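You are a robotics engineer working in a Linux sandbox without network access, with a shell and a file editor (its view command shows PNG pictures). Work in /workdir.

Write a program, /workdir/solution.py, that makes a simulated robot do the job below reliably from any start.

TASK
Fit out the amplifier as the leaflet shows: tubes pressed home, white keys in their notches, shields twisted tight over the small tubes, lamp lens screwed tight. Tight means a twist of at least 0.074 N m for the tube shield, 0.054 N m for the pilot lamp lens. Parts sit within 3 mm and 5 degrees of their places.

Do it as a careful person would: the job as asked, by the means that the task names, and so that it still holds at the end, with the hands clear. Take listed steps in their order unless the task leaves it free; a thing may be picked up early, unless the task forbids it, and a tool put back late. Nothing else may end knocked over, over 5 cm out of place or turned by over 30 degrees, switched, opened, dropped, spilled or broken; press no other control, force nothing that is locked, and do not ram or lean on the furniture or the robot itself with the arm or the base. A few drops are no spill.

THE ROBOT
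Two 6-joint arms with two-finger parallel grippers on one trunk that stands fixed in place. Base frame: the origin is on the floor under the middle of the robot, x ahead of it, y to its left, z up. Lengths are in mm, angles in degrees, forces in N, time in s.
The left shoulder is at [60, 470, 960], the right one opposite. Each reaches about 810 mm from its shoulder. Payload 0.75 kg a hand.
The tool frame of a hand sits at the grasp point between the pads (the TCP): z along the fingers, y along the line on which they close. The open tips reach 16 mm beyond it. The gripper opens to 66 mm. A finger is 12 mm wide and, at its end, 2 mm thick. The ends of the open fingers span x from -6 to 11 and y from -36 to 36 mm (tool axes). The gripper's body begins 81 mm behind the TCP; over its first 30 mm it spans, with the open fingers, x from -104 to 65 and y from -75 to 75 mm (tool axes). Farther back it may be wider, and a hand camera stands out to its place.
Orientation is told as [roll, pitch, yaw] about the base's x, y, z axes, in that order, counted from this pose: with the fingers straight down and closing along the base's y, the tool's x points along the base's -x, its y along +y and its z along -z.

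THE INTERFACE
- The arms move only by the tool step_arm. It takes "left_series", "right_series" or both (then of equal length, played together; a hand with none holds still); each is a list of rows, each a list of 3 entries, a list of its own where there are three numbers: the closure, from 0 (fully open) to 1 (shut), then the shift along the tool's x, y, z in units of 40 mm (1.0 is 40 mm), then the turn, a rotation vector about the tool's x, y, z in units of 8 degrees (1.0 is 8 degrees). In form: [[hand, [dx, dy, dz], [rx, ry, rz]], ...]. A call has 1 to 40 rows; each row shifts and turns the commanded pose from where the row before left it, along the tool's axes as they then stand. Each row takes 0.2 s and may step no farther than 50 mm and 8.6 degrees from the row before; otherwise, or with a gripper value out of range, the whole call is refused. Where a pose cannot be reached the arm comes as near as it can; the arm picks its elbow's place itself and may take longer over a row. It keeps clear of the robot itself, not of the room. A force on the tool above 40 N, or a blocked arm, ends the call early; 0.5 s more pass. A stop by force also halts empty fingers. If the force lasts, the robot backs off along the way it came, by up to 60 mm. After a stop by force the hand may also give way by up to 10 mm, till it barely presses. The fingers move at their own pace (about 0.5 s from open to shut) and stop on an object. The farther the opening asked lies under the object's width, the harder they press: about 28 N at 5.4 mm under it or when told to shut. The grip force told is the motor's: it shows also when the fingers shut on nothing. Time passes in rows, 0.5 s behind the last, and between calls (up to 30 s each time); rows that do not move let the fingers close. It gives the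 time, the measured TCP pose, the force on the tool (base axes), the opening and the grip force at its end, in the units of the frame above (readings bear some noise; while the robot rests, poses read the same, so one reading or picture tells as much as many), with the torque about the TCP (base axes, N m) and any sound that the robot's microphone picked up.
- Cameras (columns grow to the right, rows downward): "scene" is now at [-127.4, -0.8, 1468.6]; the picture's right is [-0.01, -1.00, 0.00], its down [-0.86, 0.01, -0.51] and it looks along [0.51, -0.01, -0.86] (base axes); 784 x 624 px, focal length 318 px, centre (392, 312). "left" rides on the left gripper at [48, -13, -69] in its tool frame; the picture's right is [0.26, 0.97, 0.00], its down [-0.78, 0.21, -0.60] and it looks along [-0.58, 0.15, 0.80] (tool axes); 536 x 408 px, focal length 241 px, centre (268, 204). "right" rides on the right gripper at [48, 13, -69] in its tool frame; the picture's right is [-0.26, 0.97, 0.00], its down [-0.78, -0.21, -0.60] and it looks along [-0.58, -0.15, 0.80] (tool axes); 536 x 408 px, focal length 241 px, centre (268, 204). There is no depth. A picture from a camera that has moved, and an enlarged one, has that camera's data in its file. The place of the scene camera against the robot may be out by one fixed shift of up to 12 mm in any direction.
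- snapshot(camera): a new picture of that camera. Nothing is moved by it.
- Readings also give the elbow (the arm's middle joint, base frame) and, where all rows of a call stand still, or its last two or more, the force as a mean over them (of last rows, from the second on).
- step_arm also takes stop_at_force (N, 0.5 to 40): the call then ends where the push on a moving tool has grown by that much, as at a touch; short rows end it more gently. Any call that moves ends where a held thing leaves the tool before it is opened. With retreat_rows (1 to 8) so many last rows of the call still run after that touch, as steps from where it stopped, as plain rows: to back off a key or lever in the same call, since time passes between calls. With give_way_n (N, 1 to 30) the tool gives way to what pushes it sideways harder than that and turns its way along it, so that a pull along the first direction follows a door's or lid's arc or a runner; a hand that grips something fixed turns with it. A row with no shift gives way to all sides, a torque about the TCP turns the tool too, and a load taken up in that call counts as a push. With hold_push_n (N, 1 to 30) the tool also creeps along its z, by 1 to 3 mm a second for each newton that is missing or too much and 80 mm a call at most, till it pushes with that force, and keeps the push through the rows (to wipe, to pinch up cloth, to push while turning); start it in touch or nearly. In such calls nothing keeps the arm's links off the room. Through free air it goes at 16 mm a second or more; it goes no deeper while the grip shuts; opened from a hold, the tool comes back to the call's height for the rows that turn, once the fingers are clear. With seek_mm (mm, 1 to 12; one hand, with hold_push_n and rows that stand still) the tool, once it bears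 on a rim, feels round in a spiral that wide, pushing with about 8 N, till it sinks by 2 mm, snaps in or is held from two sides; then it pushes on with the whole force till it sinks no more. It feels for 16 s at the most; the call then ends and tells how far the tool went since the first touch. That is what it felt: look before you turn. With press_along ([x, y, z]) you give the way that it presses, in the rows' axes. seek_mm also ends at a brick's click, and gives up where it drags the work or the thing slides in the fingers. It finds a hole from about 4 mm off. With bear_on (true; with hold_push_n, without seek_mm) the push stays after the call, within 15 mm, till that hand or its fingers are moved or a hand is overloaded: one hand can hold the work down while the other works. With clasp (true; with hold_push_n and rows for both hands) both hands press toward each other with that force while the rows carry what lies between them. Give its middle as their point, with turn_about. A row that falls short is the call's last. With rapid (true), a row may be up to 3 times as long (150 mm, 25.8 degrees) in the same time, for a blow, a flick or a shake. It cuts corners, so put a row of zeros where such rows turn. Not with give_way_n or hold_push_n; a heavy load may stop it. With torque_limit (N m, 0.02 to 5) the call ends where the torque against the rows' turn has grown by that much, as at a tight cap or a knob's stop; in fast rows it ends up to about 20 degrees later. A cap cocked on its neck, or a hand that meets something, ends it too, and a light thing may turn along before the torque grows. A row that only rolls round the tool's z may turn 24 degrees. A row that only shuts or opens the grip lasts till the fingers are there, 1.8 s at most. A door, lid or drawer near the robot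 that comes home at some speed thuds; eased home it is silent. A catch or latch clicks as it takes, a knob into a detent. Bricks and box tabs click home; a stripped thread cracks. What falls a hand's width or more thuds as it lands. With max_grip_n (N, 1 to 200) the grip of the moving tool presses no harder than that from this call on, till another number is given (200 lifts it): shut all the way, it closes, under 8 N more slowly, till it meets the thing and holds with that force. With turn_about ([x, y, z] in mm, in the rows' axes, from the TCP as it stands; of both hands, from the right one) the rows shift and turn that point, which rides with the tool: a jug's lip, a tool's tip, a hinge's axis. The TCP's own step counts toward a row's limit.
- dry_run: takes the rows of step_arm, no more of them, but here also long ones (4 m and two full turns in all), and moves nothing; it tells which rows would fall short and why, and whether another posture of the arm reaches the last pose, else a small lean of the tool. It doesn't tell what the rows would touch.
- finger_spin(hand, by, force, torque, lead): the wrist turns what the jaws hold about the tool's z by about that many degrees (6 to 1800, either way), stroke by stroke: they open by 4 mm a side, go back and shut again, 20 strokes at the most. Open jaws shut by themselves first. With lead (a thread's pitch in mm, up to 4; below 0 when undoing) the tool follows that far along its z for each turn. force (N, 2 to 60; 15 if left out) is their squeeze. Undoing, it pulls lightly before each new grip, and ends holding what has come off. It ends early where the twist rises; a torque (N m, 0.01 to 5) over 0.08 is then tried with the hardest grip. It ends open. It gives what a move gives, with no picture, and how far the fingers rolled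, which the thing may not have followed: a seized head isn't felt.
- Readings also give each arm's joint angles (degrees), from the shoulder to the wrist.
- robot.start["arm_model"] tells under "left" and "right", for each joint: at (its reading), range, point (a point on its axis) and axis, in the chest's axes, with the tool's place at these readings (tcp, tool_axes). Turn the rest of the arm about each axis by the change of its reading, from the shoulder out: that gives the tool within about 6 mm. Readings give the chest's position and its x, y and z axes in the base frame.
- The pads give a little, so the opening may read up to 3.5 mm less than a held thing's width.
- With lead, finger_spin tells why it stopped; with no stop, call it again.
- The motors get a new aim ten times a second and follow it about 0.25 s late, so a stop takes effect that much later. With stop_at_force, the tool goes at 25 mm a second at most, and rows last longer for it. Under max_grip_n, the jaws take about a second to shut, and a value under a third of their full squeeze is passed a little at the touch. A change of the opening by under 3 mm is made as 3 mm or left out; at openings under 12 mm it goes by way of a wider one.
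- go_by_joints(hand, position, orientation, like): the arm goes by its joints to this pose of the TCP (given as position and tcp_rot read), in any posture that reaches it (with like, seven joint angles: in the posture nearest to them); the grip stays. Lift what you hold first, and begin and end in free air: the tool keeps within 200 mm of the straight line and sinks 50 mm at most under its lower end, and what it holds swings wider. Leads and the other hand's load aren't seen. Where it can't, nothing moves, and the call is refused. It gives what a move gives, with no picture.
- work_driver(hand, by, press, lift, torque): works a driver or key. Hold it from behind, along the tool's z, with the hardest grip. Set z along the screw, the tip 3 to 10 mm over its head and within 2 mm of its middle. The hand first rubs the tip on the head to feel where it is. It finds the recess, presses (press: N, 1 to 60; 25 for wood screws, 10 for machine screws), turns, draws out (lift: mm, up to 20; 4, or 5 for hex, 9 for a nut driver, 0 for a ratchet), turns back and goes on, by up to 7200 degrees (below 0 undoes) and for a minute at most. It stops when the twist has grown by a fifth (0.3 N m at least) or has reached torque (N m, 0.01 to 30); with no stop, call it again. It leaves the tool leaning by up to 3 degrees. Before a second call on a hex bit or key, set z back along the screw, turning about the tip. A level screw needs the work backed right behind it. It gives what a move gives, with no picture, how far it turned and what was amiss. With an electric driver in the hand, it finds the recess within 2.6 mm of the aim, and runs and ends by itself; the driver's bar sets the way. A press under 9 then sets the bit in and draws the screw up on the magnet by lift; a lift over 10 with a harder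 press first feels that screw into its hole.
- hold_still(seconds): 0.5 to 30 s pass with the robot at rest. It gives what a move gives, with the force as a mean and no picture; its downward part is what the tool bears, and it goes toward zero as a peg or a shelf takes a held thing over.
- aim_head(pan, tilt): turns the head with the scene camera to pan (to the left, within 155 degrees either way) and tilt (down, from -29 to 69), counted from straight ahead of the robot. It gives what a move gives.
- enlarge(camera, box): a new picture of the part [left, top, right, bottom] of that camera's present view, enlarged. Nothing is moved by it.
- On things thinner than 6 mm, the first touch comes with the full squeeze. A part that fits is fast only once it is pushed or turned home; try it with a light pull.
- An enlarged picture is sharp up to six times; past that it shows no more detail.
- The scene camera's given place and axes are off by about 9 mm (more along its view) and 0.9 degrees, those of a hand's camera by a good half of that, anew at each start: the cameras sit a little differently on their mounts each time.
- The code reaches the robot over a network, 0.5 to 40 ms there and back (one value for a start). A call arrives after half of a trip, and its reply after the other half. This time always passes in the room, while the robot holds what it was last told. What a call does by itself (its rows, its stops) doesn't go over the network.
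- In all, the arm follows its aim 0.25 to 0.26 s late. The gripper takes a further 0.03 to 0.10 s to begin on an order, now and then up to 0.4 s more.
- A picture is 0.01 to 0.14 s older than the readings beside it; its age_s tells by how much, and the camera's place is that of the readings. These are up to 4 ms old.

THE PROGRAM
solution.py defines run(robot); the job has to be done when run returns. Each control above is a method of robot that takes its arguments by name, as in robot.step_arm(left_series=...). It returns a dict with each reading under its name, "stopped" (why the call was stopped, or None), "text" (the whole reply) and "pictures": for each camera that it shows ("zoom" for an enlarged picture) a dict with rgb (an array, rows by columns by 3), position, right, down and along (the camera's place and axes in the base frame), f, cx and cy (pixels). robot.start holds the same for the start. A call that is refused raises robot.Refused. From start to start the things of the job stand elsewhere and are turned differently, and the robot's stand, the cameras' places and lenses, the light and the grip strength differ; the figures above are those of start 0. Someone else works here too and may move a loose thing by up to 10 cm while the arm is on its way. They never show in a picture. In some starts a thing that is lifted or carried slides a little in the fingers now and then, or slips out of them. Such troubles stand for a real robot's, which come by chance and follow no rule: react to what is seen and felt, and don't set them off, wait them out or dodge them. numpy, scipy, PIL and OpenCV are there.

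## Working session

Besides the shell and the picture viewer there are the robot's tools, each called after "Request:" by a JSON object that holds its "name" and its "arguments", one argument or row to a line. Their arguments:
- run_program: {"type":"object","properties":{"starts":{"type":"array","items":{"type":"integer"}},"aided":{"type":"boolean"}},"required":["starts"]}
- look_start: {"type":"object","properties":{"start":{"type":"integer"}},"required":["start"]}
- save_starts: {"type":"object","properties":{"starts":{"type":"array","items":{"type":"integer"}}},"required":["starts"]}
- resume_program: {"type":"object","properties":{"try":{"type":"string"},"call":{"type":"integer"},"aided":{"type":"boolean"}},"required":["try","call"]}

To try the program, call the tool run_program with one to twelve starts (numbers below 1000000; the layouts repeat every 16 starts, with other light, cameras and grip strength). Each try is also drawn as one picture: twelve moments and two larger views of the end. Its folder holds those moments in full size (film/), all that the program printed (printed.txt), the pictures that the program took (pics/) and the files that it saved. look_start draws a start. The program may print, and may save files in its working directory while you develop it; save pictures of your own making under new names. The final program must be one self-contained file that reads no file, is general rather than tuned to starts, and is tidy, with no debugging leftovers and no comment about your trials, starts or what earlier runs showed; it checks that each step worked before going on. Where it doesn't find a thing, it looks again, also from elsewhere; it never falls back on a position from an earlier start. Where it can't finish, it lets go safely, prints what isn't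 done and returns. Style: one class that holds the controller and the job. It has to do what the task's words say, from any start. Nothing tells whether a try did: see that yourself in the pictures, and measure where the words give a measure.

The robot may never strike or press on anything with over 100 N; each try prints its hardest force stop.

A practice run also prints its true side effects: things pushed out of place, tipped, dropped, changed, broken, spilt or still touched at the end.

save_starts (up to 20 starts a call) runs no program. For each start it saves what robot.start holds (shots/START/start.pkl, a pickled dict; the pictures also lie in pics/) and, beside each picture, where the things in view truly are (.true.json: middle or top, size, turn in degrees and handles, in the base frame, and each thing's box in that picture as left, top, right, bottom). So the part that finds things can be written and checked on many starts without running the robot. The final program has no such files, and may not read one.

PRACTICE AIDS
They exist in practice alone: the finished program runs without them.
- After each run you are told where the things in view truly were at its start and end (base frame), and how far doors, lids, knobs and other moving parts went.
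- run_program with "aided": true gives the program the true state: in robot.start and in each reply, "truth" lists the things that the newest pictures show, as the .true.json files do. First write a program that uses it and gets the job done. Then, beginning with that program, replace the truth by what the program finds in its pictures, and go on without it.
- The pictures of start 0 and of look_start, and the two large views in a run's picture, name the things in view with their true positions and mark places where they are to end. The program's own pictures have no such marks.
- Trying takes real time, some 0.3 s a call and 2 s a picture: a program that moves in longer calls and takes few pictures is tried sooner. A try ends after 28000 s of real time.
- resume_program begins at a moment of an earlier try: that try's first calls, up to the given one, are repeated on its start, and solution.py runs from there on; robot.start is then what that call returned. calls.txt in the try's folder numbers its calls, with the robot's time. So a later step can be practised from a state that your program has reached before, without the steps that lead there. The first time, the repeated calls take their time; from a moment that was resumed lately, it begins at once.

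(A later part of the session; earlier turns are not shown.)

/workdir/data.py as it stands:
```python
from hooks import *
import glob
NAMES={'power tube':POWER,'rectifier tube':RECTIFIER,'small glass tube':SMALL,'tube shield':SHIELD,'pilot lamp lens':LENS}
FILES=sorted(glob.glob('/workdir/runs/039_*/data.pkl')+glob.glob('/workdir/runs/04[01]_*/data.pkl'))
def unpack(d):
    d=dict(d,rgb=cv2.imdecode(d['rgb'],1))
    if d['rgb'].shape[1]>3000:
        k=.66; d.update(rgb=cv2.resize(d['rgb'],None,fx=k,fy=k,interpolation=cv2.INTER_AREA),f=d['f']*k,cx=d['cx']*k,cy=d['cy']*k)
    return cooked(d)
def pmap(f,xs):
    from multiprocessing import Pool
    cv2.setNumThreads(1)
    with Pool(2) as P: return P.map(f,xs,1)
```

Request:
{"name": "run_program", "arguments": {
  "starts": [36,40,41,42,43,44,45,46,47],
  "aided": true
}}

```text
start 36: the program ran to its end; ended at 460 s after 437 calls; force stops 0; side effects: none; picture: runs/040_start36/film.png
truly, at the start (base frame, mm): amplifier chassis middle [578.0, 38.0, 801.0], turned -91.0 degrees; power tube middle [582.0, 413.0, 793.0], turned -50.0 degrees; power tube middle [582.0, 346.0, 793.0], turned -145.0 degrees; rectifier tube middle [581.0, 274.0, 787.0], turned -65.0 degrees; small glass tube middle [482.0, 372.0, 750.0], turned 96.0 degrees; small glass tube middle [484.0, 464.0, 750.0], turned 66.0 degrees; small glass tube middle [480.0, 268.0, 750.0], turned -173.0 degrees; tube shield middle [423.0, -424.0, 754.0], turned 35.0 degrees; tube shield middle [505.0, -286.0, 762.0], turned -72.0 degrees; tube shield middle [593.0, -203.0, 763.0], turned 2.0 degrees; pilot lamp lens middle [517.0, -182.0, 758.0], turned 158.0 degrees; shield board middle [552.0, -255.0, 744.0], turned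 -88.0 degrees; tube holder middle [555.0, 345.0, 749.0], turned -90.0 degrees
truly, at the end (base frame, mm): amplifier chassis middle [578.0, 38.0, 801.0], turned -91.0 degrees; power tube middle [582.0, 413.0, 793.0], turned -50.0 degrees; power tube middle [582.0, 346.0, 793.0], turned -145.0 degrees; rectifier tube middle [581.0, 274.0, 787.0], turned -65.0 degrees; small glass tube middle [482.0, 372.0, 750.0], turned 96.0 degrees; small glass tube middle [484.0, 464.0, 750.0], turned 66.0 degrees; small glass tube middle [480.0, 268.0, 750.0], turned -173.0 degrees; tube shield middle [423.0, -424.0, 754.0], turned 35.0 degrees; tube shield middle [505.0, -286.0, 762.0], turned -72.0 degrees; tube shield middle [593.0, -203.0, 763.0], turned 2.0 degrees; pilot lamp lens middle [517.0, -182.0, 758.0], turned 158.0 degrees; tube holder middle [555.0, 345.0, 749.0], turned -90.0 degrees; red plug middle [671.0, 486.0, 751.0], turned 0.0 degrees; red patch lead middle [692.0, 380.0, 748.0]; red plug middle [711.0, 486.0, 751.0], turned 0.0 degrees; grey cable mat middle [730.0, 405.0, 742.0], turned -90.0 degrees
[10] survey amp [580.   47.1] -1.0 [array([551., 355.]), array([ 541., -245.])]
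[72] survey amp [580.   47.1] -1.0 [array([551., 355.]), array([ 541., -245.])]
missed [('small glass tube', array([476.2, 277.3, 750. ]))] 24 10
RSS 499 437 459.7

start 40: the program ran to its end; ended at 450 s after 429 calls; force stops 0; side effects: none; picture: runs/040_start40/film.png
truly, at the start (base frame, mm): amplifier chassis middle [624.0, -67.0, 801.0], turned -90.0 degrees; power tube middle [627.0, 317.0, 793.0], turned -49.0 degrees; power tube middle [629.0, 250.0, 793.0], turned -144.0 degrees; rectifier tube middle [630.0, 178.0, 787.0], turned -64.0 degrees; small glass tube middle [569.0, 317.0, 779.0], turned -89.0 degrees; small glass tube middle [570.0, 247.0, 779.0], turned -89.0 degrees; small glass tube middle [526.0, 180.0, 750.0], turned 73.0 degrees; tube shield middle [564.0, -351.0, 763.0], turned 107.0 degrees; tube shield middle [611.0, -380.0, 763.0], turned 75.0 degrees; tube shield middle [442.0, -409.0, 754.0], turned -175.0 degrees; pilot lamp lens middle [591.0, -444.0, 749.0], turned -76.0 degrees
truly, at the end (base frame, mm): amplifier chassis middle [624.0, -67.0, 801.0], turned -90.0 degrees; power tube middle [627.0, 317.0, 793.0], turned -49.0 degrees; power tube middle [629.0, 250.0, 793.0], turned -144.0 degrees; rectifier tube middle [630.0, 178.0, 787.0], turned -64.0 degrees; small glass tube middle [569.0, 317.0, 779.0], turned -89.0 degrees; small glass tube middle [570.0, 247.0, 779.0], turned -89.0 degrees; small glass tube middle [526.0, 180.0, 750.0], turned 73.0 degrees; tube shield middle [564.0, -351.0, 763.0], turned 107.0 degrees; tube shield middle [611.0, -380.0, 763.0], turned 75.0 degrees; tube shield middle [442.0, -409.0, 754.0], turned -175.0 degrees; pilot lamp lens middle [591.0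, -444.0, 749.0], turned -76.0 degrees; tube holder middle [602.0, 248.0, 749.0], turned -89.0 degrees; red plug middle [721.0, 386.0, 751.0], turned 0.0 degrees; red patch lead middle [742.0, 280.0, 748.0]; grey cable mat middle [780.0, 305.0, 742.0], turned -90.0 degrees; blue patch lead middle [819.0, 280.0, 748.0]
[9] survey amp [639.1 -63.2] -0.1 [array([612., 251.]), array([ 601., -343.])]
[70] survey amp [639.1 -63.2] -0.1 [array([612., 251.]), array([ 601., -343.])]
missed [('small glass tube', array([579.8, 250.9, 779. ])), ('small glass tube', array([535.7, 184. , 750. ]))] 24 10
RSS 491 429 450.2

start 41: the program ran to its end; ended at 476 s after 445 calls; force stops 0; side effects: none; picture: runs/040_start41/film.png
truly, at the start (base frame, mm): amplifier chassis middle [520.0, -15.0, 801.0], turned -90.0 degrees; power tube middle [524.0, 380.0, 793.0], turned -47.0 degrees; power tube middle [527.0, 313.0, 793.0], turned -142.0 degrees; rectifier tube middle [529.0, 241.0, 787.0], turned -62.0 degrees; small glass tube middle [389.0, 288.0, 750.0], turned -23.0 degrees; small glass tube middle [468.0, 309.0, 779.0], turned -87.0 degrees; small glass tube middle [418.0, 412.0, 750.0], turned 79.0 degrees; tube shield middle [591.0, -253.0, 753.0], turned -15.0 degrees; tube shield middle [478.0, -283.0, 763.0], turned 79.0 degrees; tube shield middle [443.0, -355.0, 762.0], turned -57.0 degrees; pilot lamp lens middle [487.0, -374.0, 758.0], turned 33.0 degrees; tube holder middle [500.0, 310.0, 749.0], turned -87.0 degrees; red patch lead middle [642.0, 330.0, 748.0]; shield board middle [505.0, -305.0, 744.0], turned -90.0 degrees; red plug middle [621.0, 436.0, 751.0], turned 0.0 degrees; grey cable mat middle [680.0, 355.0, 742.0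], turned -90.0 degrees
truly, at the end (base frame, mm): amplifier chassis middle [520.0, -15.0, 801.0], turned -90.0 degrees; power tube middle [524.0, 380.0, 793.0], turned -47.0 degrees; power tube middle [527.0, 313.0, 793.0], turned -142.0 degrees; rectifier tube middle [529.0, 241.0, 787.0], turned -62.0 degrees; small glass tube middle [389.0, 288.0, 750.0], turned -23.0 degrees; small glass tube middle [468.0, 309.0, 779.0], turned -87.0 degrees; small glass tube middle [418.0, 412.0, 750.0], turned 79.0 degrees; tube shield middle [591.0, -253.0, 753.0], turned -15.0 degrees; tube shield middle [478.0, -283.0, 763.0], turned 79.0 degrees; tube shield middle [443.0, -355.0, 762.0], turned -57.0 degrees; pilot lamp lens middle [487.0, -374.0, 758.0], turned 33.0 degrees; red plug middle [621.0, 436.0, 751.0], turned 0.0 degrees; red plug middle [661.0, 436.0, 751.0], turned 0.0 degrees; red patch lead middle [642.0, 330.0, 748.0]; tube holder middle [500.0, 310.0, 749.0], turned -87.0 degrees; blue plug middle [699.0, 436.0, 751.0], turned 0.0 degrees
[10] survey amp [523.4 -11.5] 0.2 [array([496., 314.]), array([ 504., -302.])]
[74] survey amp [523.4 -11.5] 0.2 [array([496., 314.]), array([ 504., -302.])]
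missed [('tube shield', array([ 589.3, -249.3,  753. ]))] 24 10
RSS 475 445 476.1

start 42: the program ran to its end; ended at 440 s after 426 calls; force stops 0; side effects: none; picture: runs/040_start42/film.png
truly, at the start (base frame, mm): amplifier chassis middle [520.0, -15.0, 801.0], turned -90.0 degrees; power tube middle [488.0, 431.0, 754.0], turned 93.0 degrees; power tube middle [532.0, 296.0, 793.0], turned -145.0 degrees; rectifier tube middle [531.0, 224.0, 787.0], turned -65.0 degrees; small glass tube middle [557.0, 411.0, 750.0], turned -91.0 degrees; small glass tube middle [433.0, 181.0, 750.0], turned -17.0 degrees; small glass tube middle [473.0, 225.0, 779.0], turned -90.0 degrees; tube shield middle [578.0, -249.0, 753.0], turned 0.0 degrees; tube shield middle [477.0, -208.0, 760.0], turned 53.0 degrees; tube shield middle [452.0, -495.0, 754.0], turned -109.0 degrees; pilot lamp lens middle [450.0, -286.0, 758.0], turned -139.0 degrees; tube holder middle [505.0, 295.0, 749.0], turned -90.0 degrees
truly, at the end (base frame, mm): amplifier chassis middle [520.0, -15.0, 801.0], turned -90.0 degrees; power tube middle [488.0, 431.0, 754.0], turned 93.0 degrees; power tube middle [532.0, 296.0, 793.0], turned -145.0 degrees; rectifier tube middle [531.0, 224.0, 787.0], turned -65.0 degrees; small glass tube middle [557.0, 411.0, 750.0], turned -91.0 degrees; small glass tube middle [433.0, 181.0, 750.0], turned -17.0 degrees; small glass tube middle [473.0, 225.0, 779.0], turned -90.0 degrees; tube shield middle [578.0, -249.0, 753.0], turned 0.0 degrees; tube shield middle [477.0, -208.0, 760.0], turned 53.0 degrees; tube shield middle [452.0, -495.0, 754.0], turned -109.0 degrees; pilot lamp lens middle [450.0, -286.0, 758.0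], turned -139.0 degrees; red plug middle [621.0, 436.0, 751.0], turned 0.0 degrees; red plug middle [661.0, 436.0, 751.0], turned 0.0 degrees; tube holder middle [505.0, 295.0, 749.0], turned -90.0 degrees; red patch lead middle [642.0, 330.0, 748.0]; grey cable mat middle [680.0, 355.0, 742.0], turned -90.0 degrees
[10] survey amp [520.4 -17.2] 0.0 [array([499., 294.]), array([ 499., -307.])]
[73] survey amp [520.4 -17.2] 0.0 [array([499., 294.]), array([ 499., -307.])]
missed [('small glass tube', array([551.4, 408.8, 750. ])), ('small glass tube', array([467.4, 222.8, 779. ])), ('tube shield', array([ 572.4, -251.2,  753. ]))] 24 10
RSS 493 426 440.4

start 43: the program ran to its end; ended at 443 s after 425 calls; force stops 0; side effects: none; picture: runs/040_start43/film.png
truly, at the start (base frame, mm): amplifier chassis middle [520.0, -65.0, 801.0], turned -90.0 degrees; power tube middle [532.0, 313.0, 793.0], turned -50.0 degrees; power tube middle [532.0, 246.0, 793.0], turned -145.0 degrees; rectifier tube middle [585.0, 194.0, 755.0], turned 169.0 degrees; small glass tube middle [473.0, 315.0, 779.0], turned -90.0 degrees; small glass tube middle [473.0, 245.0, 779.0], turned -90.0 degrees; small glass tube middle [407.0, 173.0, 751.0], turned 149.0 degrees; tube shield middle [473.0, -290.0, 763.0], turned -48.0 degrees; tube shield middle [578.0, -418.0, 753.0], turned 0.0 degrees; tube shield middle [525.0, -290.0, 763.0], turned 161.0 degrees; pilot lamp lens middle [578.0, -268.0, 749.0], turned 27.0 degrees; shield board middle [505.0, -355.0, 744.0], turned -90.0 degrees
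truly, at the end (base frame, mm): amplifier chassis middle [520.0, -65.0, 801.0], turned -90.0 degrees; power tube middle [532.0, 313.0, 793.0], turned -50.0 degrees; power tube middle [532.0, 246.0, 793.0], turned -145.0 degrees; rectifier tube middle [585.0, 194.0, 755.0], turned 169.0 degrees; small glass tube middle [473.0, 315.0, 779.0], turned -90.0 degrees; small glass tube middle [473.0, 245.0, 779.0], turned -90.0 degrees; small glass tube middle [407.0, 173.0, 751.0], turned 149.0 degrees; tube shield middle [473.0, -290.0, 763.0], turned -48.0 degrees; tube shield middle [578.0, -418.0, 753.0], turned 0.0 degrees; tube shield middle [525.0, -290.0, 763.0], turned 161.0 degrees; pilot lamp lens middle [578.0, -268.0, 749.0], turned 27.0 degrees; red plug middle [621.0, 386.0, 751.0], turned 0.0 degrees; red plug middle [661.0, 386.0, 751.0], turned 0.0 degrees; red patch lead middle [642.0, 280.0, 748.0]; blue plug middle [699.0, 386.0, 751.0], turned 0.0 degrees; grey cable mat middle [680.0, 305.0, 742.0], turned -90.0 degrees
[9] survey amp [527.7 -71.7] -0.6 [array([509., 238.]), array([ 504., -361.])]
[68] survey amp [527.7 -71.7] -0.6 [array([509., 238.]), array([ 498., -361.])]
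missed [] 24 10
RSS 495 425 442.8

start 44: the program ran to its end; ended at 442 s after 420 calls; force stops 0; side effects: none; picture: runs/040_start44/film.png
truly, at the start (base frame, mm): amplifier chassis middle [530.0, -10.0, 801.0], turned -92.0 degrees; power tube middle [465.0, 422.0, 755.0], turned -90.0 degrees; power tube middle [529.0, 303.0, 793.0], turned -143.0 degrees; rectifier tube middle [530.0, 231.0, 787.0], turned -63.0 degrees; small glass tube middle [468.0, 370.0, 779.0], turned -88.0 degrees; small glass tube middle [470.0, 300.0, 779.0], turned -88.0 degrees; small glass tube middle [472.0, 230.0, 779.0], turned -88.0 degrees; tube shield middle [439.0, -310.0, 763.0], turned 60.0 degrees; tube shield middle [515.0, -385.0, 763.0], turned 73.0 degrees; tube shield middle [494.0, -269.0, 763.0], turned -170.0 degrees; pilot lamp lens middle [431.0, -239.0, 749.0], turned -132.0 degrees; tube holder middle [502.0, 301.0, 749.0], turned -88.0 degrees
truly, at the end (base frame, mm): amplifier chassis middle [530.0, -10.0, 801.0], turned -92.0 degrees; power tube middle [465.0, 422.0, 755.0], turned -90.0 degrees; power tube middle [529.0, 303.0, 793.0], turned -143.0 degrees; rectifier tube middle [530.0, 231.0, 787.0], turned -63.0 degrees; small glass tube middle [468.0, 370.0, 779.0], turned -88.0 degrees; small glass tube middle [470.0, 300.0, 779.0], turned -88.0 degrees; small glass tube middle [472.0, 230.0, 779.0], turned -88.0 degrees; tube shield middle [439.0, -310.0, 763.0], turned 60.0 degrees; tube shield middle [515.0, -385.0, 763.0], turned 73.0 degrees; tube shield middle [494.0, -269.0, 763.0], turned -170.0 degrees; pilot lamp lens middle [431.0, -239.0, 749.0], turned -132.0 degrees; red plug middle [621.0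, 436.0, 751.0], turned 0.0 degrees; red plug middle [661.0, 436.0, 751.0], turned 0.0 degrees; red patch lead middle [642.0, 330.0, 748.0]; blue plug middle [699.0, 436.0, 751.0], turned 0.0 degrees; grey cable mat middle [680.0, 355.0, 742.0], turned -90.0 degrees
[10] survey amp [527.3 -14.1] -3.2 [array([499., 298.]), array([ 481., -327.])]
[73] survey amp [527.3 -14.1] -3.2 [array([499., 298.]), array([ 481., -327.])]
missed [('pilot lamp lens', array([ 417.7, -240.7,  749. ]))] 24 10
RSS 460 420 441.6

start 45: the program ran to its end; ended at 451 s after 418 calls; force stops 0; side effects: none; picture: runs/040_start45/film.png
truly, at the start (base frame, mm): amplifier chassis middle [520.0, -15.0, 801.0], turned -90.0 degrees; power tube middle [463.0, 428.0, 755.0], turned 96.0 degrees; power tube middle [583.0, 316.0, 756.0], turned -176.0 degrees; rectifier tube middle [531.0, 224.0, 787.0], turned -65.0 degrees; small glass tube middle [432.0, 190.0, 750.0], turned 23.0 degrees; small glass tube middle [433.0, 326.0, 750.0], turned 6.0 degrees; small glass tube middle [422.0, 271.0, 750.0], turned 134.0 degrees; tube shield middle [468.0, -353.0, 763.0], turned -180.0 degrees; tube shield middle [459.0, -241.0, 762.0], turned 65.0 degrees; tube shield middle [572.0, -462.0, 754.0], turned -39.0 degrees; pilot lamp lens middle [529.0, -259.0, 758.0], turned 85.0 degrees; shield board middle [505.0, -305.0, 744.0], turned -90.0 degrees; tube holder middle [505.0, 295.0, 749.0], turned -90.0 degrees; yellow patch lead middle [641.0, -360.0, 748.0]; amplifier leaflet middle [756.0, 1.0, 873.0], turned -89.0 degrees; black cable mat middle [680.0, -385.0, 742.0], turned -90.0 degrees
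truly, at the end (base frame, mm): amplifier chassis middle [520.0, -15.0, 801.0], turned -90.0 degrees; power tube middle [463.0, 428.0, 755.0], turned 96.0 degrees; power tube middle [583.0, 316.0, 756.0], turned -176.0 degrees; rectifier tube middle [531.0, 224.0, 787.0], turned -65.0 degrees; small glass tube middle [432.0, 190.0, 750.0], turned 23.0 degrees; small glass tube middle [433.0, 326.0, 750.0], turned 6.0 degrees; small glass tube middle [422.0, 271.0, 750.0], turned 134.0 degrees; tube shield middle [468.0, -353.0, 763.0], turned -180.0 degrees; tube shield middle [459.0, -241.0, 762.0], turned 65.0 degrees; tube shield middle [572.0, -462.0, 754.0], turned -39.0 degrees; pilot lamp lens middle [529.0, -259.0, 758.0], turned 85.0 degrees; red plug middle [621.0, 436.0, 751.0], turned 0.0 degrees; red plug middle [661.0, 436.0, 751.0], turned 0.0 degrees; red patch lead middle [642.0, 330.0, 748.0]; blue plug middle [699.0, 436.0, 751.0], turned 0.0 degrees; grey cable mat middle [680.0, 355.0, 742.0], turned -90.0 degrees
[10] survey amp [517.6  -2. ] 0.9 [array([491., 308.]), array([ 500., -292.])]
[74] survey amp [517.6  -2. ] 0.9 [array([491., 308.]), array([ 500., -293.])]
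missed [('power tube', array([447.9, 440. , 755. ])), ('power tube', array([569.6, 329.8, 756. ])), ('small glass tube', array([420.5, 201.6, 750. ])), ('small glass tube', array([409.3, 282.4, 750. ]))] 24 10
RSS 467 418 451.1

start 46: the program ran to its end; ended at 462 s after 434 calls; force stops 0; side effects: none; picture: runs/040_start46/film.png
truly, at the start (base frame, mm): amplifier chassis middle [529.0, -54.0, 801.0], turned -92.0 degrees; power tube middle [440.0, 366.0, 755.0], turned 93.0 degrees; power tube middle [532.0, 246.0, 793.0], turned -145.0 degrees; rectifier tube middle [531.0, 174.0, 787.0], turned -65.0 degrees; small glass tube middle [473.0, 315.0, 779.0], turned -90.0 degrees; small glass tube middle [421.0, 221.0, 750.0], turned 159.0 degrees; small glass tube middle [473.0, 175.0, 779.0], turned -90.0 degrees; tube shield middle [515.0, -389.0, 762.0], turned -146.0 degrees; tube shield middle [431.0, -386.0, 762.0], turned -69.0 degrees; tube shield middle [406.0, -288.0, 754.0], turned 177.0 degrees; pilot lamp lens middle [580.0, -361.0, 749.0], turned 3.0 degrees; shield board middle [492.0, -323.0, 744.0], turned -93.0 degrees; tube holder middle [505.0, 245.0, 749.0], turned -90.0 degrees
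truly, at the end (base frame, mm): amplifier chassis middle [529.0, -54.0, 801.0], turned -92.0 degrees; power tube middle [440.0, 366.0, 755.0], turned 93.0 degrees; power tube middle [532.0, 246.0, 793.0], turned -145.0 degrees; rectifier tube middle [531.0, 174.0, 787.0], turned -65.0 degrees; small glass tube middle [473.0, 315.0, 779.0], turned -90.0 degrees; small glass tube middle [421.0, 221.0, 750.0], turned 159.0 degrees; small glass tube middle [473.0, 175.0, 779.0], turned -90.0 degrees; tube shield middle [515.0, -389.0, 762.0], turned -146.0 degrees; tube shield middle [431.0, -386.0, 762.0], turned -69.0 degrees; tube shield middle [406.0, -288.0, 754.0], turned 177.0 degrees; pilot lamp lens middle [580.0, -361.0, 749.0], turned 3.0 degrees; red plug middle [621.0, 386.0, 751.0], turned 0.0 degrees; red plug middle [661.0, 386.0, 751.0], turned 0.0 degrees; red patch lead middle [642.0, 280.0, 748.0]; blue plug middle [699.0, 386.0, 751.0], turned 0.0 degrees; grey cable mat middle [680.0, 305.0, 742.0], turned -90.0 degrees
[10] survey amp [528.1 -58.7] -2.2 [array([499., 241.]), array([ 484., -327.])]
[71] survey amp [528.1 -58.7] -2.2 [array([499., 241.]), array([ 484., -327.])]
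missed [('small glass tube', array([414.9, 216.9, 750. ])), ('small glass tube', array([466.8, 170.7, 779. ]))] 24 10
RSS 474 434 461.8

start 47: the program ran to its end; ended at 429 s after 411 calls; force stops 0; side effects: none; picture: runs/040_start47/film.png
truly, at the start (base frame, mm): amplifier chassis middle [570.0, 35.0, 801.0], turned -90.0 degrees; power tube middle [523.0, 518.0, 754.0], turned 180.0 degrees; power tube middle [582.0, 346.0, 793.0], turned -145.0 degrees; rectifier tube middle [638.0, 238.0, 755.0], turned -22.0 degrees; small glass tube middle [607.0, 528.0, 751.0], turned 91.0 degrees; small glass tube middle [510.0, 213.0, 750.0], turned -90.0 degrees; small glass tube middle [456.0, 308.0, 750.0], turned -144.0 degrees; tube shield middle [483.0, -264.0, 761.0], turned -144.0 degrees; tube shield middle [491.0, -322.0, 762.0], turned -36.0 degrees; tube shield middle [546.0, -259.0, 763.0], turned 158.0 degrees; pilot lamp lens middle [505.0, -213.0, 758.0], turned -59.0 degrees; tube holder middle [555.0, 345.0, 749.0], turned -90.0 degrees; red patch lead middle [692.0, 380.0, 748.0]; shield board middle [548.0, -266.0, 744.0], turned -91.0 degrees; red plug middle [671.0, 486.0, 751.0], turned 0.0 degrees; grey cable mat middle [730.0, 405.0, 742.0], turned -90.0 degrees
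truly, at the end (base frame, mm): amplifier chassis middle [570.0, 35.0, 801.0], turned -90.0 degrees; power tube middle [523.0, 518.0, 754.0], turned 180.0 degrees; power tube middle [582.0, 346.0, 793.0], turned -145.0 degrees; rectifier tube middle [638.0, 238.0, 755.0], turned -22.0 degrees; small glass tube middle [607.0, 528.0, 751.0], turned 91.0 degrees; small glass tube middle [510.0, 213.0, 750.0], turned -90.0 degrees; small glass tube middle [456.0, 308.0, 750.0], turned -144.0 degrees; tube shield middle [483.0, -264.0, 761.0], turned -144.0 degrees; tube shield middle [491.0, -322.0, 762.0], turned -36.0 degrees; tube shield middle [546.0, -259.0, 763.0], turned 158.0 degrees; pilot lamp lens middle [505.0, -213.0, 758.0], turned -59.0 degrees; tube holder middle [555.0, 345.0, 749.0], turned -90.0 degrees; red plug middle [671.0, 486.0, 751.0], turned 0.0 degrees; red patch lead middle [692.0, 380.0, 748.0]; red plug middle [711.0, 486.0, 751.0], turned 0.0 degrees; grey cable mat middle [730.0, 405.0, 742.0], turned -90.0 degrees
[10] survey amp [562.6  36.6] 0.3 [array([539., 347.]), array([ 537., -264.])]
[74] survey amp [562.6  36.6] 0.3 [array([539., 347.]), array([ 536., -264.])]
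missed [('small glass tube', array([590.7, 529.8, 751. ])), ('small glass tube', array([495.6, 214.2, 750. ])), ('tube shield', array([ 534.4, -257.5,  763. ]))] 24 10
RSS 469 411 429.4
```

```bash
cd /workdir && ls -la && wc -l geo.py parts.py plan.py job.py hooks.py data.py bench.py && cat geo.py
```

```text
total 304
drwxr-xr-x  9 agent agent  4096 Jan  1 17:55 .
drwxr-xr-x 22 root  root   4096 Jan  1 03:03 ..
drwxr-xr-x  2 agent agent  4096 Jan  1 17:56 __pycache__
-rw-r--r--  1 agent agent  5703 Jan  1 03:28 ba.py
-rw-r--r--  1 agent agent  1582 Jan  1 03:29 ba2.py
-rw-r--r--  1 agent agent   879 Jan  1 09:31 bench.py
-rw-r--r--  1 agent agent  2058 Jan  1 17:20 collect.py
-rw-r--r--  1 agent agent  8395 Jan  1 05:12 ctl.py
-rw-r--r--  1 agent agent   619 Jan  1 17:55 data.py
-rw-r--r--  1 agent agent   505 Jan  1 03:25 dev.py
-rw-r--r--  1 agent agent   619 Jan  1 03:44 ds.py
-rw-r--r--  1 agent agent   382 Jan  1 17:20 ed.py
-rw-r--r--  1 agent agent  2318 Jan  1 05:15 exp.py
-rw-r--r--  1 agent agent  3589 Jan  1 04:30 gba.py
-rw-r--r--  1 agent agent 16037 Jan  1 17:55 geo.py
-rw-r--r--  1 agent agent  2110 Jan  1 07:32 gt.py
-rw-r--r--  1 agent agent  8666 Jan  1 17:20 hooks.py
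-rw-r--r--  1 agent agent 35652 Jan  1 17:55 job.py
-rw-r--r--  1 agent agent  2725 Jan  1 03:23 kin.py
-rwxr-xr-x  1 agent agent   478 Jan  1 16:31 lg.sh
-rw-r--r--  1 agent agent   606 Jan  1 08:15 m.py
-rw-r--r--  1 agent agent   630 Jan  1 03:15 mont.py
-rw-r--r--  1 agent agent  2379 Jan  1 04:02 mot.py
drwxr-xr-x  3 agent agent  4096 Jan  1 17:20 old
-rw-r--r--  1 agent agent 16089 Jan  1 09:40 parts.py
drwxr-xr-x  2 agent agent  4096 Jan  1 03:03 pics
-rw-r--r--  1 agent agent 14043 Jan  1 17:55 plan.py
-rw-r--r--  1 agent agent  1655 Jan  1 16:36 plt.py
-rwxr-xr-x  1 agent agent    61 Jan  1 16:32 py
-rw-r--r--  1 agent agent  1601 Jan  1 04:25 rect.py
drwxr-xr-x 80 agent agent  4096 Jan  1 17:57 runs
-rw-r--r--  1 agent agent  1446 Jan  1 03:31 selfcal.py
drwxr-xr-x 18 agent agent  4096 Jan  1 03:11 shots
-rw-r--r--  1 agent agent   636 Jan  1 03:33 show2.py
-rw-r--r--  1 agent agent   710 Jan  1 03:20 showlog.py
-rw-r--r--  1 agent agent  2058 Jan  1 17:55 solution.py
drwxr-xr-x  3 agent agent  4096 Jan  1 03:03 start0
-rw-r--r--  1 agent agent   763 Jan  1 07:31 sv.py
-rw-r--r--  1 agent agent  1069 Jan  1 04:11 t1.py
-rw-r--r--  1 agent agent   880 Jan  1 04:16 t1b.py
-rw-r--r--  1 agent agent  1006 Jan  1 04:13 t2.py
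-rw-r--r--  1 agent agent   880 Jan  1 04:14 t3.py
-rw-r--r--  1 agent agent  1571 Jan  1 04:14 t4.py
-rw-r--r--  1 agent agent   946 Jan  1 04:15 t5.py
-rw-r--r--  1 agent agent  1236 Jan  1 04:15 t6.py
-rw-r--r--  1 agent agent  1808 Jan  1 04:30 t7.py
-rw-r--r--  1 agent agent  1031 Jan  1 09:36 thold.py
-rw-r--r--  1 agent agent  1002 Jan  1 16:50 tmap.py
drwxr-xr-x  2 agent agent  4096 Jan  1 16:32 tmp
-rw-r--r--  1 agent agent  2951 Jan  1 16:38 tplan.py
-rw-r--r--  1 agent agent  2123 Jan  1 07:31 tsv.py
-rw-r--r--  1 agent agent  1487 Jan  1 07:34 tsv2.py
-rw-r--r--  1 agent agent  7699 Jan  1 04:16 vis.py
  370 geo.py
  313 parts.py
  246 plan.py
  713 job.py
  124 hooks.py
   13 data.py
   15 bench.py
 1794 total
import re
from types import SimpleNamespace

import cv2
import numpy as np
from scipy.optimize import least_squares
from scipy.spatial import ConvexHull
from scipy.spatial.transform import Rotation

rng = np.random.default_rng(0)
UP = np.array([0.0, 0.0, 1.0])
TABLE = 740.0


class Bag(SimpleNamespace):
    """A record that equals only itself."""
    __eq__, __ne__, __hash__ = object.__eq__, object.__ne__, object.__hash__


# ---------------------------------------------------------------- poses (mm, degrees)


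def unit(v):
    return v / np.maximum(np.linalg.norm(v, axis=-1, keepdims=True), 1e-9)


def pose(R, p):
    T = np.zeros(np.broadcast_shapes(np.shape(R)[:-2], np.shape(p)[:-1]) + (4, 4))
    T[..., :3, :3], T[..., :3, 3], T[..., 3, 3] = R, p, 1
    return T


def shift(x, y, z):
    return pose(np.eye(3), np.stack(np.broadcast_arrays(x, y, z), -1))


def turn(axis, angle):
    """Pose turned about the x, y or z axis (0, 1, 2)."""
    a, i, j = np.radians(angle), (axis + 1) % 3, (axis + 2) % 3
    T = np.tile(np.eye(4), np.shape(a) + (1, 1))
    T[..., i, i] = T[..., j, j] = np.cos(a)
    T[..., j, i], T[..., i, j] = np.sin(a), -np.sin(a)
    return T


def inv(T):
    return np.linalg.inv(T)


def apply(T, points):
    return np.asarray(points, float) @ T[..., :3, :3].swapaxes(-1, -2) + (T[:3, 3] if T.ndim == 2 else T[..., None, :3, 3])


def moved(T, step, pivot=None):
    """T shifted by step[:3] and turned by the rotation vector step[3:] about the pivot, in base axes."""
    step = np.asarray(step, float)
    pivot = T[:3, 3] if pivot is None else pivot
    R = Rotation.from_rotvec(step[..., 3:], degrees=True).as_matrix()
    return pose(R @ T[:3, :3], R @ (T[:3, 3] - pivot) + pivot + step[..., :3])


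def gap(A, B):
    """The step that moves A to B."""
    R = Rotation.from_matrix(B[..., :3, :3] @ A[..., :3, :3].swapaxes(-1, -2))
    return np.concatenate([B[..., :3, 3] - A[..., :3, 3], R.as_rotvec(degrees=True)], -1)


def raised(T, height):
    return shift(0, 0, height) @ T


def angle_between(a, b):
    return np.degrees(np.arccos(np.clip(np.sum(a * b, -1), -1, 1)))


def heading(v):
    return np.degrees(np.arctan2(v[..., 1], v[..., 0]))


def wrapped(angle):
    return (angle + 180) % 360 - 180


def pointing(place, azimuth, tilt, roll=0):
    """Hand pose whose fingers lean by tilt from straight down toward the azimuth."""
    return pose(np.eye(3), place) @ turn(2, azimuth) @ turn(1, 180 - tilt) @ turn(2, roll)


# ---------------------------------------------------------------- arm kinematics

SIDES = {"left": 1, "right": -1}
UPPER_ARM, ELBOW_KINK, FOREARM, WRIST = np.hypot(300, 60), np.degrees(np.arctan2(60, 300)), 300.0, 199.7
JOINT_LOW, JOINT_HIGH = np.array([-170, -100, 27, -170, -101, -170]), np.array([170, 66, 172, 170, 122, 170])
FINGERS_IN_TOOL = shift(3.5, 0, -0.4)
TOOL_DOWN = turn(1, 180)


def shoulder(side):
    return np.array([60.0, 470.0 * SIDES[side], 960.0])


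def joint_signs(side):
    return np.array([-1, 1, 1, -1, 1, -1]) if side == "left" else np.ones(6)


def forward(side, q):
    """Tool pose for joint angles q."""
    q = np.moveaxis(q * joint_signs(side), -1, 0)
    return (shift(*shoulder(side)) @ turn(2, q[0]) @ turn(1, q[1] + ELBOW_KINK) @ shift(0, 0, UPPER_ARM)
            @ turn(1, q[2] - ELBOW_KINK) @ shift(0, 0, FOREARM) @ turn(2, q[3]) @ turn(1, q[4]) @ turn(2, q[5])
            @ shift(0, 0, WRIST))


def inverse(side, T):
    """Joint angles for the tool pose T, with the elbow up and the wrist bent forward."""
    w = T[..., :3, 3] - WRIST * T[..., :3, 2] - shoulder(side)
    cosine = np.clip((np.sum(w * w, -1) - UPPER_ARM ** 2 - FOREARM ** 2) / (2 * UPPER_ARM * FOREARM), -1, 1)
    bend = np.arccos(cosine)
    lean = np.degrees(np.arctan2(np.hypot(w[..., 0], w[..., 1]), w[..., 2])
                      - np.arctan2(FOREARM * np.sin(bend), UPPER_ARM + FOREARM * cosine))
    M = inv(turn(2, heading(w)) @ turn(1, lean + np.degrees(bend))) @ T
    roll, pitch = heading(M[..., :3, 2]), angle_between(M[..., :3, 2], UP)
    spin = np.degrees(np.arctan2(M[..., 2, 1], -M[..., 2, 0]))
    return np.stack([heading(w), lean - ELBOW_KINK, np.degrees(bend) + ELBOW_KINK, roll, pitch, spin], -1) * joint_signs(side)


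def within_limits(q):
    return ((q > JOINT_LOW) & (q < JOINT_HIGH)).all(-1)


def true_pose(side, q, error):
    """Pose of the fingers, given the arm's errors: 6 joint offsets, 6 of its stand, 6 of its hand."""
    middle = np.array([560.0, 0.0, TABLE])
    return (moved(np.eye(4), error[6:12], middle) @ forward(side, q + error[:6])
            @ moved(FINGERS_IN_TOOL, error[12:]))


def true_joints(side, T, error):
    middle = np.array([560.0, 0.0, TABLE])
    return inverse(side, inv(moved(np.eye(4), error[6:12], middle)) @ T @ inv(moved(FINGERS_IN_TOOL, error[12:]))) - error[:6]


ERROR_SIZES = np.array([0.7, 0.7, 0.7, 1.8, 1.8, 1.8, 12, 12, 3, 0.3, 0.3, 0.7, 0.4, 0.4, 0.5, 0.25, 0.25, 0.3])
STIFFNESS = np.array([300, 250, 400, 60, 110, 30])  # N m per radian


def play(side, q):
    """How far the aim must lead each joint to hold it against its weight, and to overcome its friction."""
    T = forward(side, q)
    reach = np.mean([np.hypot(*(T[:2, 3] - k * T[:2, 2] - shoulder(side)[:2])) for k in (0, WRIST)])
    return np.array([0, -0.00295 * reach, -0.3, 0, 0, 0]), np.array([0.17, 0.62 + 0.0012 * reach, 0.5, 0.17, 0.3, 0.2])


def jacobian(side, q):
    """Shift (mm) and turn (degrees) of the tool per degree of each joint."""
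    return gap(forward(side, q), forward(side, q + 0.01 * np.eye(6))).T / 0.01


# ---------------------------------------------------------------- convex solids, as rows of bounding planes


def hull(points):
    return np.unique(ConvexHull(points).equations.round(5), axis=0)


def grid(*axes):
    return np.stack(np.meshgrid(*axes, indexing="ij"), -1).reshape(-1, len(axes)).astype(float)


def ring(radius, z, at=(0, 0), n=12):
    a = np.arange(n) * 2 * np.pi / n
    return np.stack([at[0] + radius * np.cos(a), at[1] + radius * np.sin(a), np.full(n, z)], 1)


def block(x, y, z):
    return hull(grid(x, y, z))


def drum(radius, z0, z1, at=(0, 0)):
    return np.r_[ring(radius, z0, at), ring(radius, z1, at)]


def placed(T, solids):
    return [solid @ inv(T) for solid in solids]


def hidden(points, eye, solids, slack=0.4):
    """Which points lie behind a solid, seen from the eye."""
    out = np.zeros(len(points), bool)
    for solid in solids:
        rate = (points - eye) @ solid[:, :3].T
        cut = -(solid[:, :3] @ eye + solid[:, 3] + slack) / np.where(rate == 0, 1e-9, rate)
        out |= np.where(rate < 0, cut, 0).max(1).clip(0) < np.where(rate >= 0, cut, 1).min(1).clip(None, 1)
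    return out


# ---------------------------------------------------------------- fitting models to pictures

GREEN, LIGHT, WOOD, RED, AMBER, PALE, DARK, SOOT, ODD, GAUDY = range(10)
BLURS = (6, 3, 1.2, 0)


def camera_pose(position, right, down, along, **_):
    U, _, V = np.linalg.svd(np.stack([right, down, along], 1))
    return pose(U @ V, position)


def edge_maps(rgb):
    """The direction (as a doubled angle) and the clearness of edges, at several blurs."""
    gx, gy = cv2.Sobel(rgb, -1, 1, 0, scale=1 / 8), cv2.Sobel(rgb, -1, 0, 1, scale=1 / 8)
    xx, yy, xy = (gx * gx).mean(2), (gy * gy).mean(2), (gx * gy).mean(2)
    edge = np.dstack([xx - yy, 2 * xy]) / (cv2.dilate(xx + yy, np.ones((3, 3))) + (1.5 + 0.012 * rgb.mean(2)) ** 2)[..., None]
    return [cv2.GaussianBlur(edge, (0, 0), b) * float(np.hypot(b / 1.2, 1)) ** 0.75 if b else edge for b in BLURS]


def oddness(image, cell):
    """How far the values (within -4..4) depart from those that prevail round them, within ten cells."""
    coarse = cv2.resize(image, None, fx=1 / cell, fy=1 / cell, interpolation=cv2.INTER_AREA)
    usual = cv2.medianBlur(np.clip(coarse * 32 + 128.5, 0, 255).astype(np.uint8), 21).astype(np.float32) / 32 - 4
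    low, high = (cv2.resize(bound(usual, np.ones((3, 3))), image.shape[::-1]) for bound in (cv2.erode, cv2.dilate))
    return np.maximum(low - image, image - high)


def tone_maps(rgb, scale):
    """Maps in -1..1 of how well each tone describes a pixel; the scale is in pixels per mm."""
    (r, g, b), light = np.log(rgb + 6).transpose(2, 0, 1), np.log(rgb.mean(2) + 6)
    level = light - np.percentile(light[::4, ::4], 85)
    wood, dark = (r - b - 0.26) / 0.12, -(level + 0.55) / 0.3
    odd = np.maximum(oddness(level, 4 * scale) / 0.3, oddness(r - b, 4 * scale) / 0.13) - 1
    gaudy = np.maximum(np.maximum(r, g) - b - 0.9, np.maximum(g, b) - r - 0.55) / 0.15
    return [tone.clip(-1, 1) for tone in (
        (g - r - 0.05) / 0.1, (light - cv2.blur(light, (121, 121))) / 0.4, wood,
        np.minimum(r - g - 0.55, 0.4 - g + b).clip(0) / 0.1, np.minimum(r - g - 0.4, g - b - 0.45).clip(0) / 0.1,
        np.minimum(0.3 - dark, -wood), dark, np.minimum(dark + 0.5, -wood), odd, gaudy.clip(0))]


def make_view(picture, eye, blocked=()):
    """A picture prepared for fitting; the blocked solids hide what is behind them."""
    rgb = cv2.GaussianBlur(np.asarray(picture["rgb"], np.float32), (0, 0), 0.8)
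    scale = picture["f"] / max(1.15 * (eye[2, 3] - TABLE - 15), 150)
    return Bag(eye=eye, f=picture["f"], centre=np.array([picture["cx"], picture["cy"]]) - 0.5, rgb=picture["rgb"], scale=scale,
               size=np.array(rgb.shape[1::-1]), edges=edge_maps(rgb), tones=tone_maps(rgb, scale), blocked=list(blocked))


def pixels(view, points):
    C = (points - view.eye[:3, 3]) @ view.eye[:3, :3]
    return (C[..., :2] * (view.f / np.maximum(C[..., 2:], 1)) + view.centre).astype(np.float32)


def in_view(view, points, solids=()):
    uv = pixels(view, points)
    return ((uv > 2) & (uv < view.size - 3)).all(1) & ~hidden(points, view.eye[:3, 3], [*solids, *view.blocked])


def lookup(image, uv):
    return cv2.remap(image, np.ascontiguousarray(uv), None, cv2.INTER_LINEAR)


def segment(a, b, n):
    """Edge marks: rows of a point and the edge's direction there."""
    a, b = np.array(a, float), np.array(b, float)
    return np.c_[a + np.outer((np.arange(n) + 0.5) / n, b - a), np.tile(unit(b - a), (n, 1))]


def circle(radius, z, at=(0, 0), n=24):
    return np.c_[ring(radius, z, at, n), np.cross(UP, ring(1, 0, n=n))]


def flanks(eye, radius, z0, z1, at=(0, 0), n=6):
    """The two outlines of an upright cylinder."""
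    d = eye[:2] - at
    angles = np.arctan2(d[1], d[0]) + np.array([1, -1]) * np.arccos(min(1, radius / np.hypot(*d)))
    feet = at + radius * np.c_[np.cos(angles), np.sin(angles)]
    return np.vstack([segment((*p, z0), (*p, z1), n) for p in feet])


def spots(points, tone, weight):
    """Tone marks: rows of a point, the tone expected there and its weight (below 0: not that tone)."""
    return np.c_[points, np.tile([tone, weight], (len(points), 1))]


def visible_marks(view, model, T):
    solids = placed(T, model.opaque)
    return [m[in_view(view, apply(T, m[:, :3]), solids)] for m in model.marks(apply(inv(T), view.eye[:3, 3]))]


def evidence(view, marks, poses, level):
    """How well the marks agree with the picture at each of the (similar) poses."""
    edges, tones = marks
    total = np.zeros(len(poses))
    if len(edges):
        uv = pixels(view, apply(poses, edges[:, :3]))
        d = unit(pixels(view, apply(poses[0], edges[:, :3] + 0.5 * edges[:, 3:])) - uv[0])
        found = lookup(view.edges[level], uv)
        total += found[..., 0] @ (d[:, 1] ** 2 - d[:, 0] ** 2) - found[..., 1] @ (2 * d[:, 0] * d[:, 1])
    for tone in np.unique(tones[:, 3]):
        chosen = tones[tones[:, 3] == tone]
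        total += lookup(view.tones[int(tone)], pixels(view, apply(poses, chosen[:, :3]))) @ chosen[:, 4]
    return total


def fit(views, model, T, spread, pivot=None, levels=(0, 1, 1, 2, 2, 3, 3, 3), samples=120, rounds=4):
    """The model's pose near T that suits the views best; the columns of spread are the likely steps from T."""
    mean, root, best = np.zeros(spread.shape[1]), np.eye(spread.shape[1]), T
    weights = np.log(samples // 6 + 0.5) - np.log(np.arange(samples // 6) + 1)
    weights /= weights.sum()
    for level in levels:
        marks = [visible_marks(view, model, best) for view in views]
        for _ in range(rounds):
            Z = mean + np.r_[[0 * mean], rng.normal(size=(samples, len(mean)))] @ root.T
            poses = moved(T, Z @ spread.T, pivot)
            score = sum(evidence(v, m, poses, level) for v, m in zip(views, marks)) - np.sum(Z * Z, 1) / 2
            steps = Z[np.argsort(-score)[:len(weights)]] - mean
            mean = mean + weights @ steps
            root = np.linalg.cholesky(0.75 * (steps.T * weights) @ steps + 0.25 * root @ root.T)
        best = moved(T, spread @ mean, pivot)
    marks = [visible_marks(view, model, best) for view in views]
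    total = sum(evidence(v, m, best[None], -1)[0] for v, m in zip(views, marks))
    count = sum(len(edges) + np.abs(tones[:, 4]).sum() for edges, tones in marks)
    return Bag(T=best, score=total - mean @ mean / 2, match=total / max(count, 1), count=count)


# ---------------------------------------------------------------- the hand and the amplifier


def finger_solids(width):
    stations = (17, (-6, 6), (-0.5, 3)), (-50, (-37, 30), (3, 28)), (-80, (-30, 25), (5, 28))
    return [hull(np.vstack([grid(x, s * (width / 2 + np.array(y)), [z]) for z, x, y in stations])) for s in (1, -1)]


def finger_model(width):
    lines = (((-5.05, 0, 16), (5.05, 0, 16), 14), ((-5.05, 0, 16), (-18.2, 3.45, -24), 30),
             ((5.05, 1.67, 16), (13.1, 19.2, -24), 30), ((5.05, 0, 16), (12.6, 4.45, -24), 12))
    edges = np.vstack([segment(*((np.array([a, b]) + [0, width / 2, 0]) * [1, s, 1]), n) for a, b, n in lines for s in (1, -1)])
    return Bag(marks=lambda eye: (edges, np.zeros((0, 5))), opaque=[])


# The amplifier's frame: origin in the middle of its top, x toward its back, y to the left.
DECK = 55.0
PREAMP, OCTAL, PILOT = [(-46, 115), (-46, 45), (-46, -25)], [(32, 58), (32, 0), (32, -58)], (-46, -110)


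def amplifier_model():
    pieces = [grid((-80, 80), (-160, 160), (-DECK, 0)), drum(4.2, 0, 12.2, PILOT)]
    for s in (1, -1):
        pieces += [grid((21, 51), (95 * s, 155 * s), (0, 68)), grid((2, 70), (99 * s, 151 * s), (0, 63))]
    pieces += [drum(11.5, 0, 9.2, p) for p in PREAMP] + [drum(19.5, 0, 12, p) for p in OCTAL]
    knobs = grid((-94, -80), (-150, 150), (-DECK, -8))
    leaflet = np.r_[grid((120, 330), (-245, 245), [-DECK]), grid((265, 330), (-245, 245), [220])]
    rims = [drum(20, 0, 17, p) for p in OCTAL] + [drum(11, 0, 4, PILOT)]
    edges = [segment((x, -159, 0), (x, 159, 0), 30) for x in (-79.6, 78.7)]
    edges += [segment((-79, y, 0), (79, y, 0), 16) for y in (-159.3, 159.3)]
    edges += [circle(10.85, 3.75, PILOT), circle(3.6, 12.2, PILOT, 10)]
    for p in PREAMP:
        edges += [circle(16, 2.1, p, 32), circle(11.55, 9.2, p), circle(6.55, 9.2, p, 20)]
    for p in OCTAL:
        arrow = (10.25, p[1], 0), (1.7, p[1] + 4.2, 0), (1.7, p[1] - 4.2, 0)
        edges += [circle(19.5, 0, p), circle(19.5, 16.8, p, 32), circle(16.4, 16.8, p), circle(10.3, 11.8, p, 20)]
        edges += [segment(arrow[i - 1], arrow[i], 5) for i in range(3)]
    across, along = np.arange(-72, 80, 12), np.arange(-150, 151, 12)
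    top = grid(across, along, [0])
    top = top[np.min([np.hypot(*(top[:, :2] - p).T) for p in PREAMP + OCTAL + [PILOT]], 0) > 22]
    tones = np.vstack([spots(top, GREEN, 0.2), spots(np.r_[grid((-88, 88), along, [0]), grid(across, (-168, 168), [0])], GREEN, -0.2),
                       spots(ring(7, 4, PILOT), GREEN, -0.3)] + [spots(ring(9, 9.2, p), LIGHT, 0.5) for p in PREAMP]
                      + [spots(ring(r, 16.8, p), GREEN, -0.3) for p in OCTAL for r in (8, 16)])
    return Bag(name="amplifier", marks=lambda eye: (np.vstack(edges + [flanks(eye, 19.5, 0, 16.8, p, 3) for p in OCTAL]), tones),
               opaque=[hull(p) for p in pieces], solids=[hull(p) for p in pieces], pieces=pieces + rims + [knobs, leaflet])


AMPLIFIER = amplifier_model()
```

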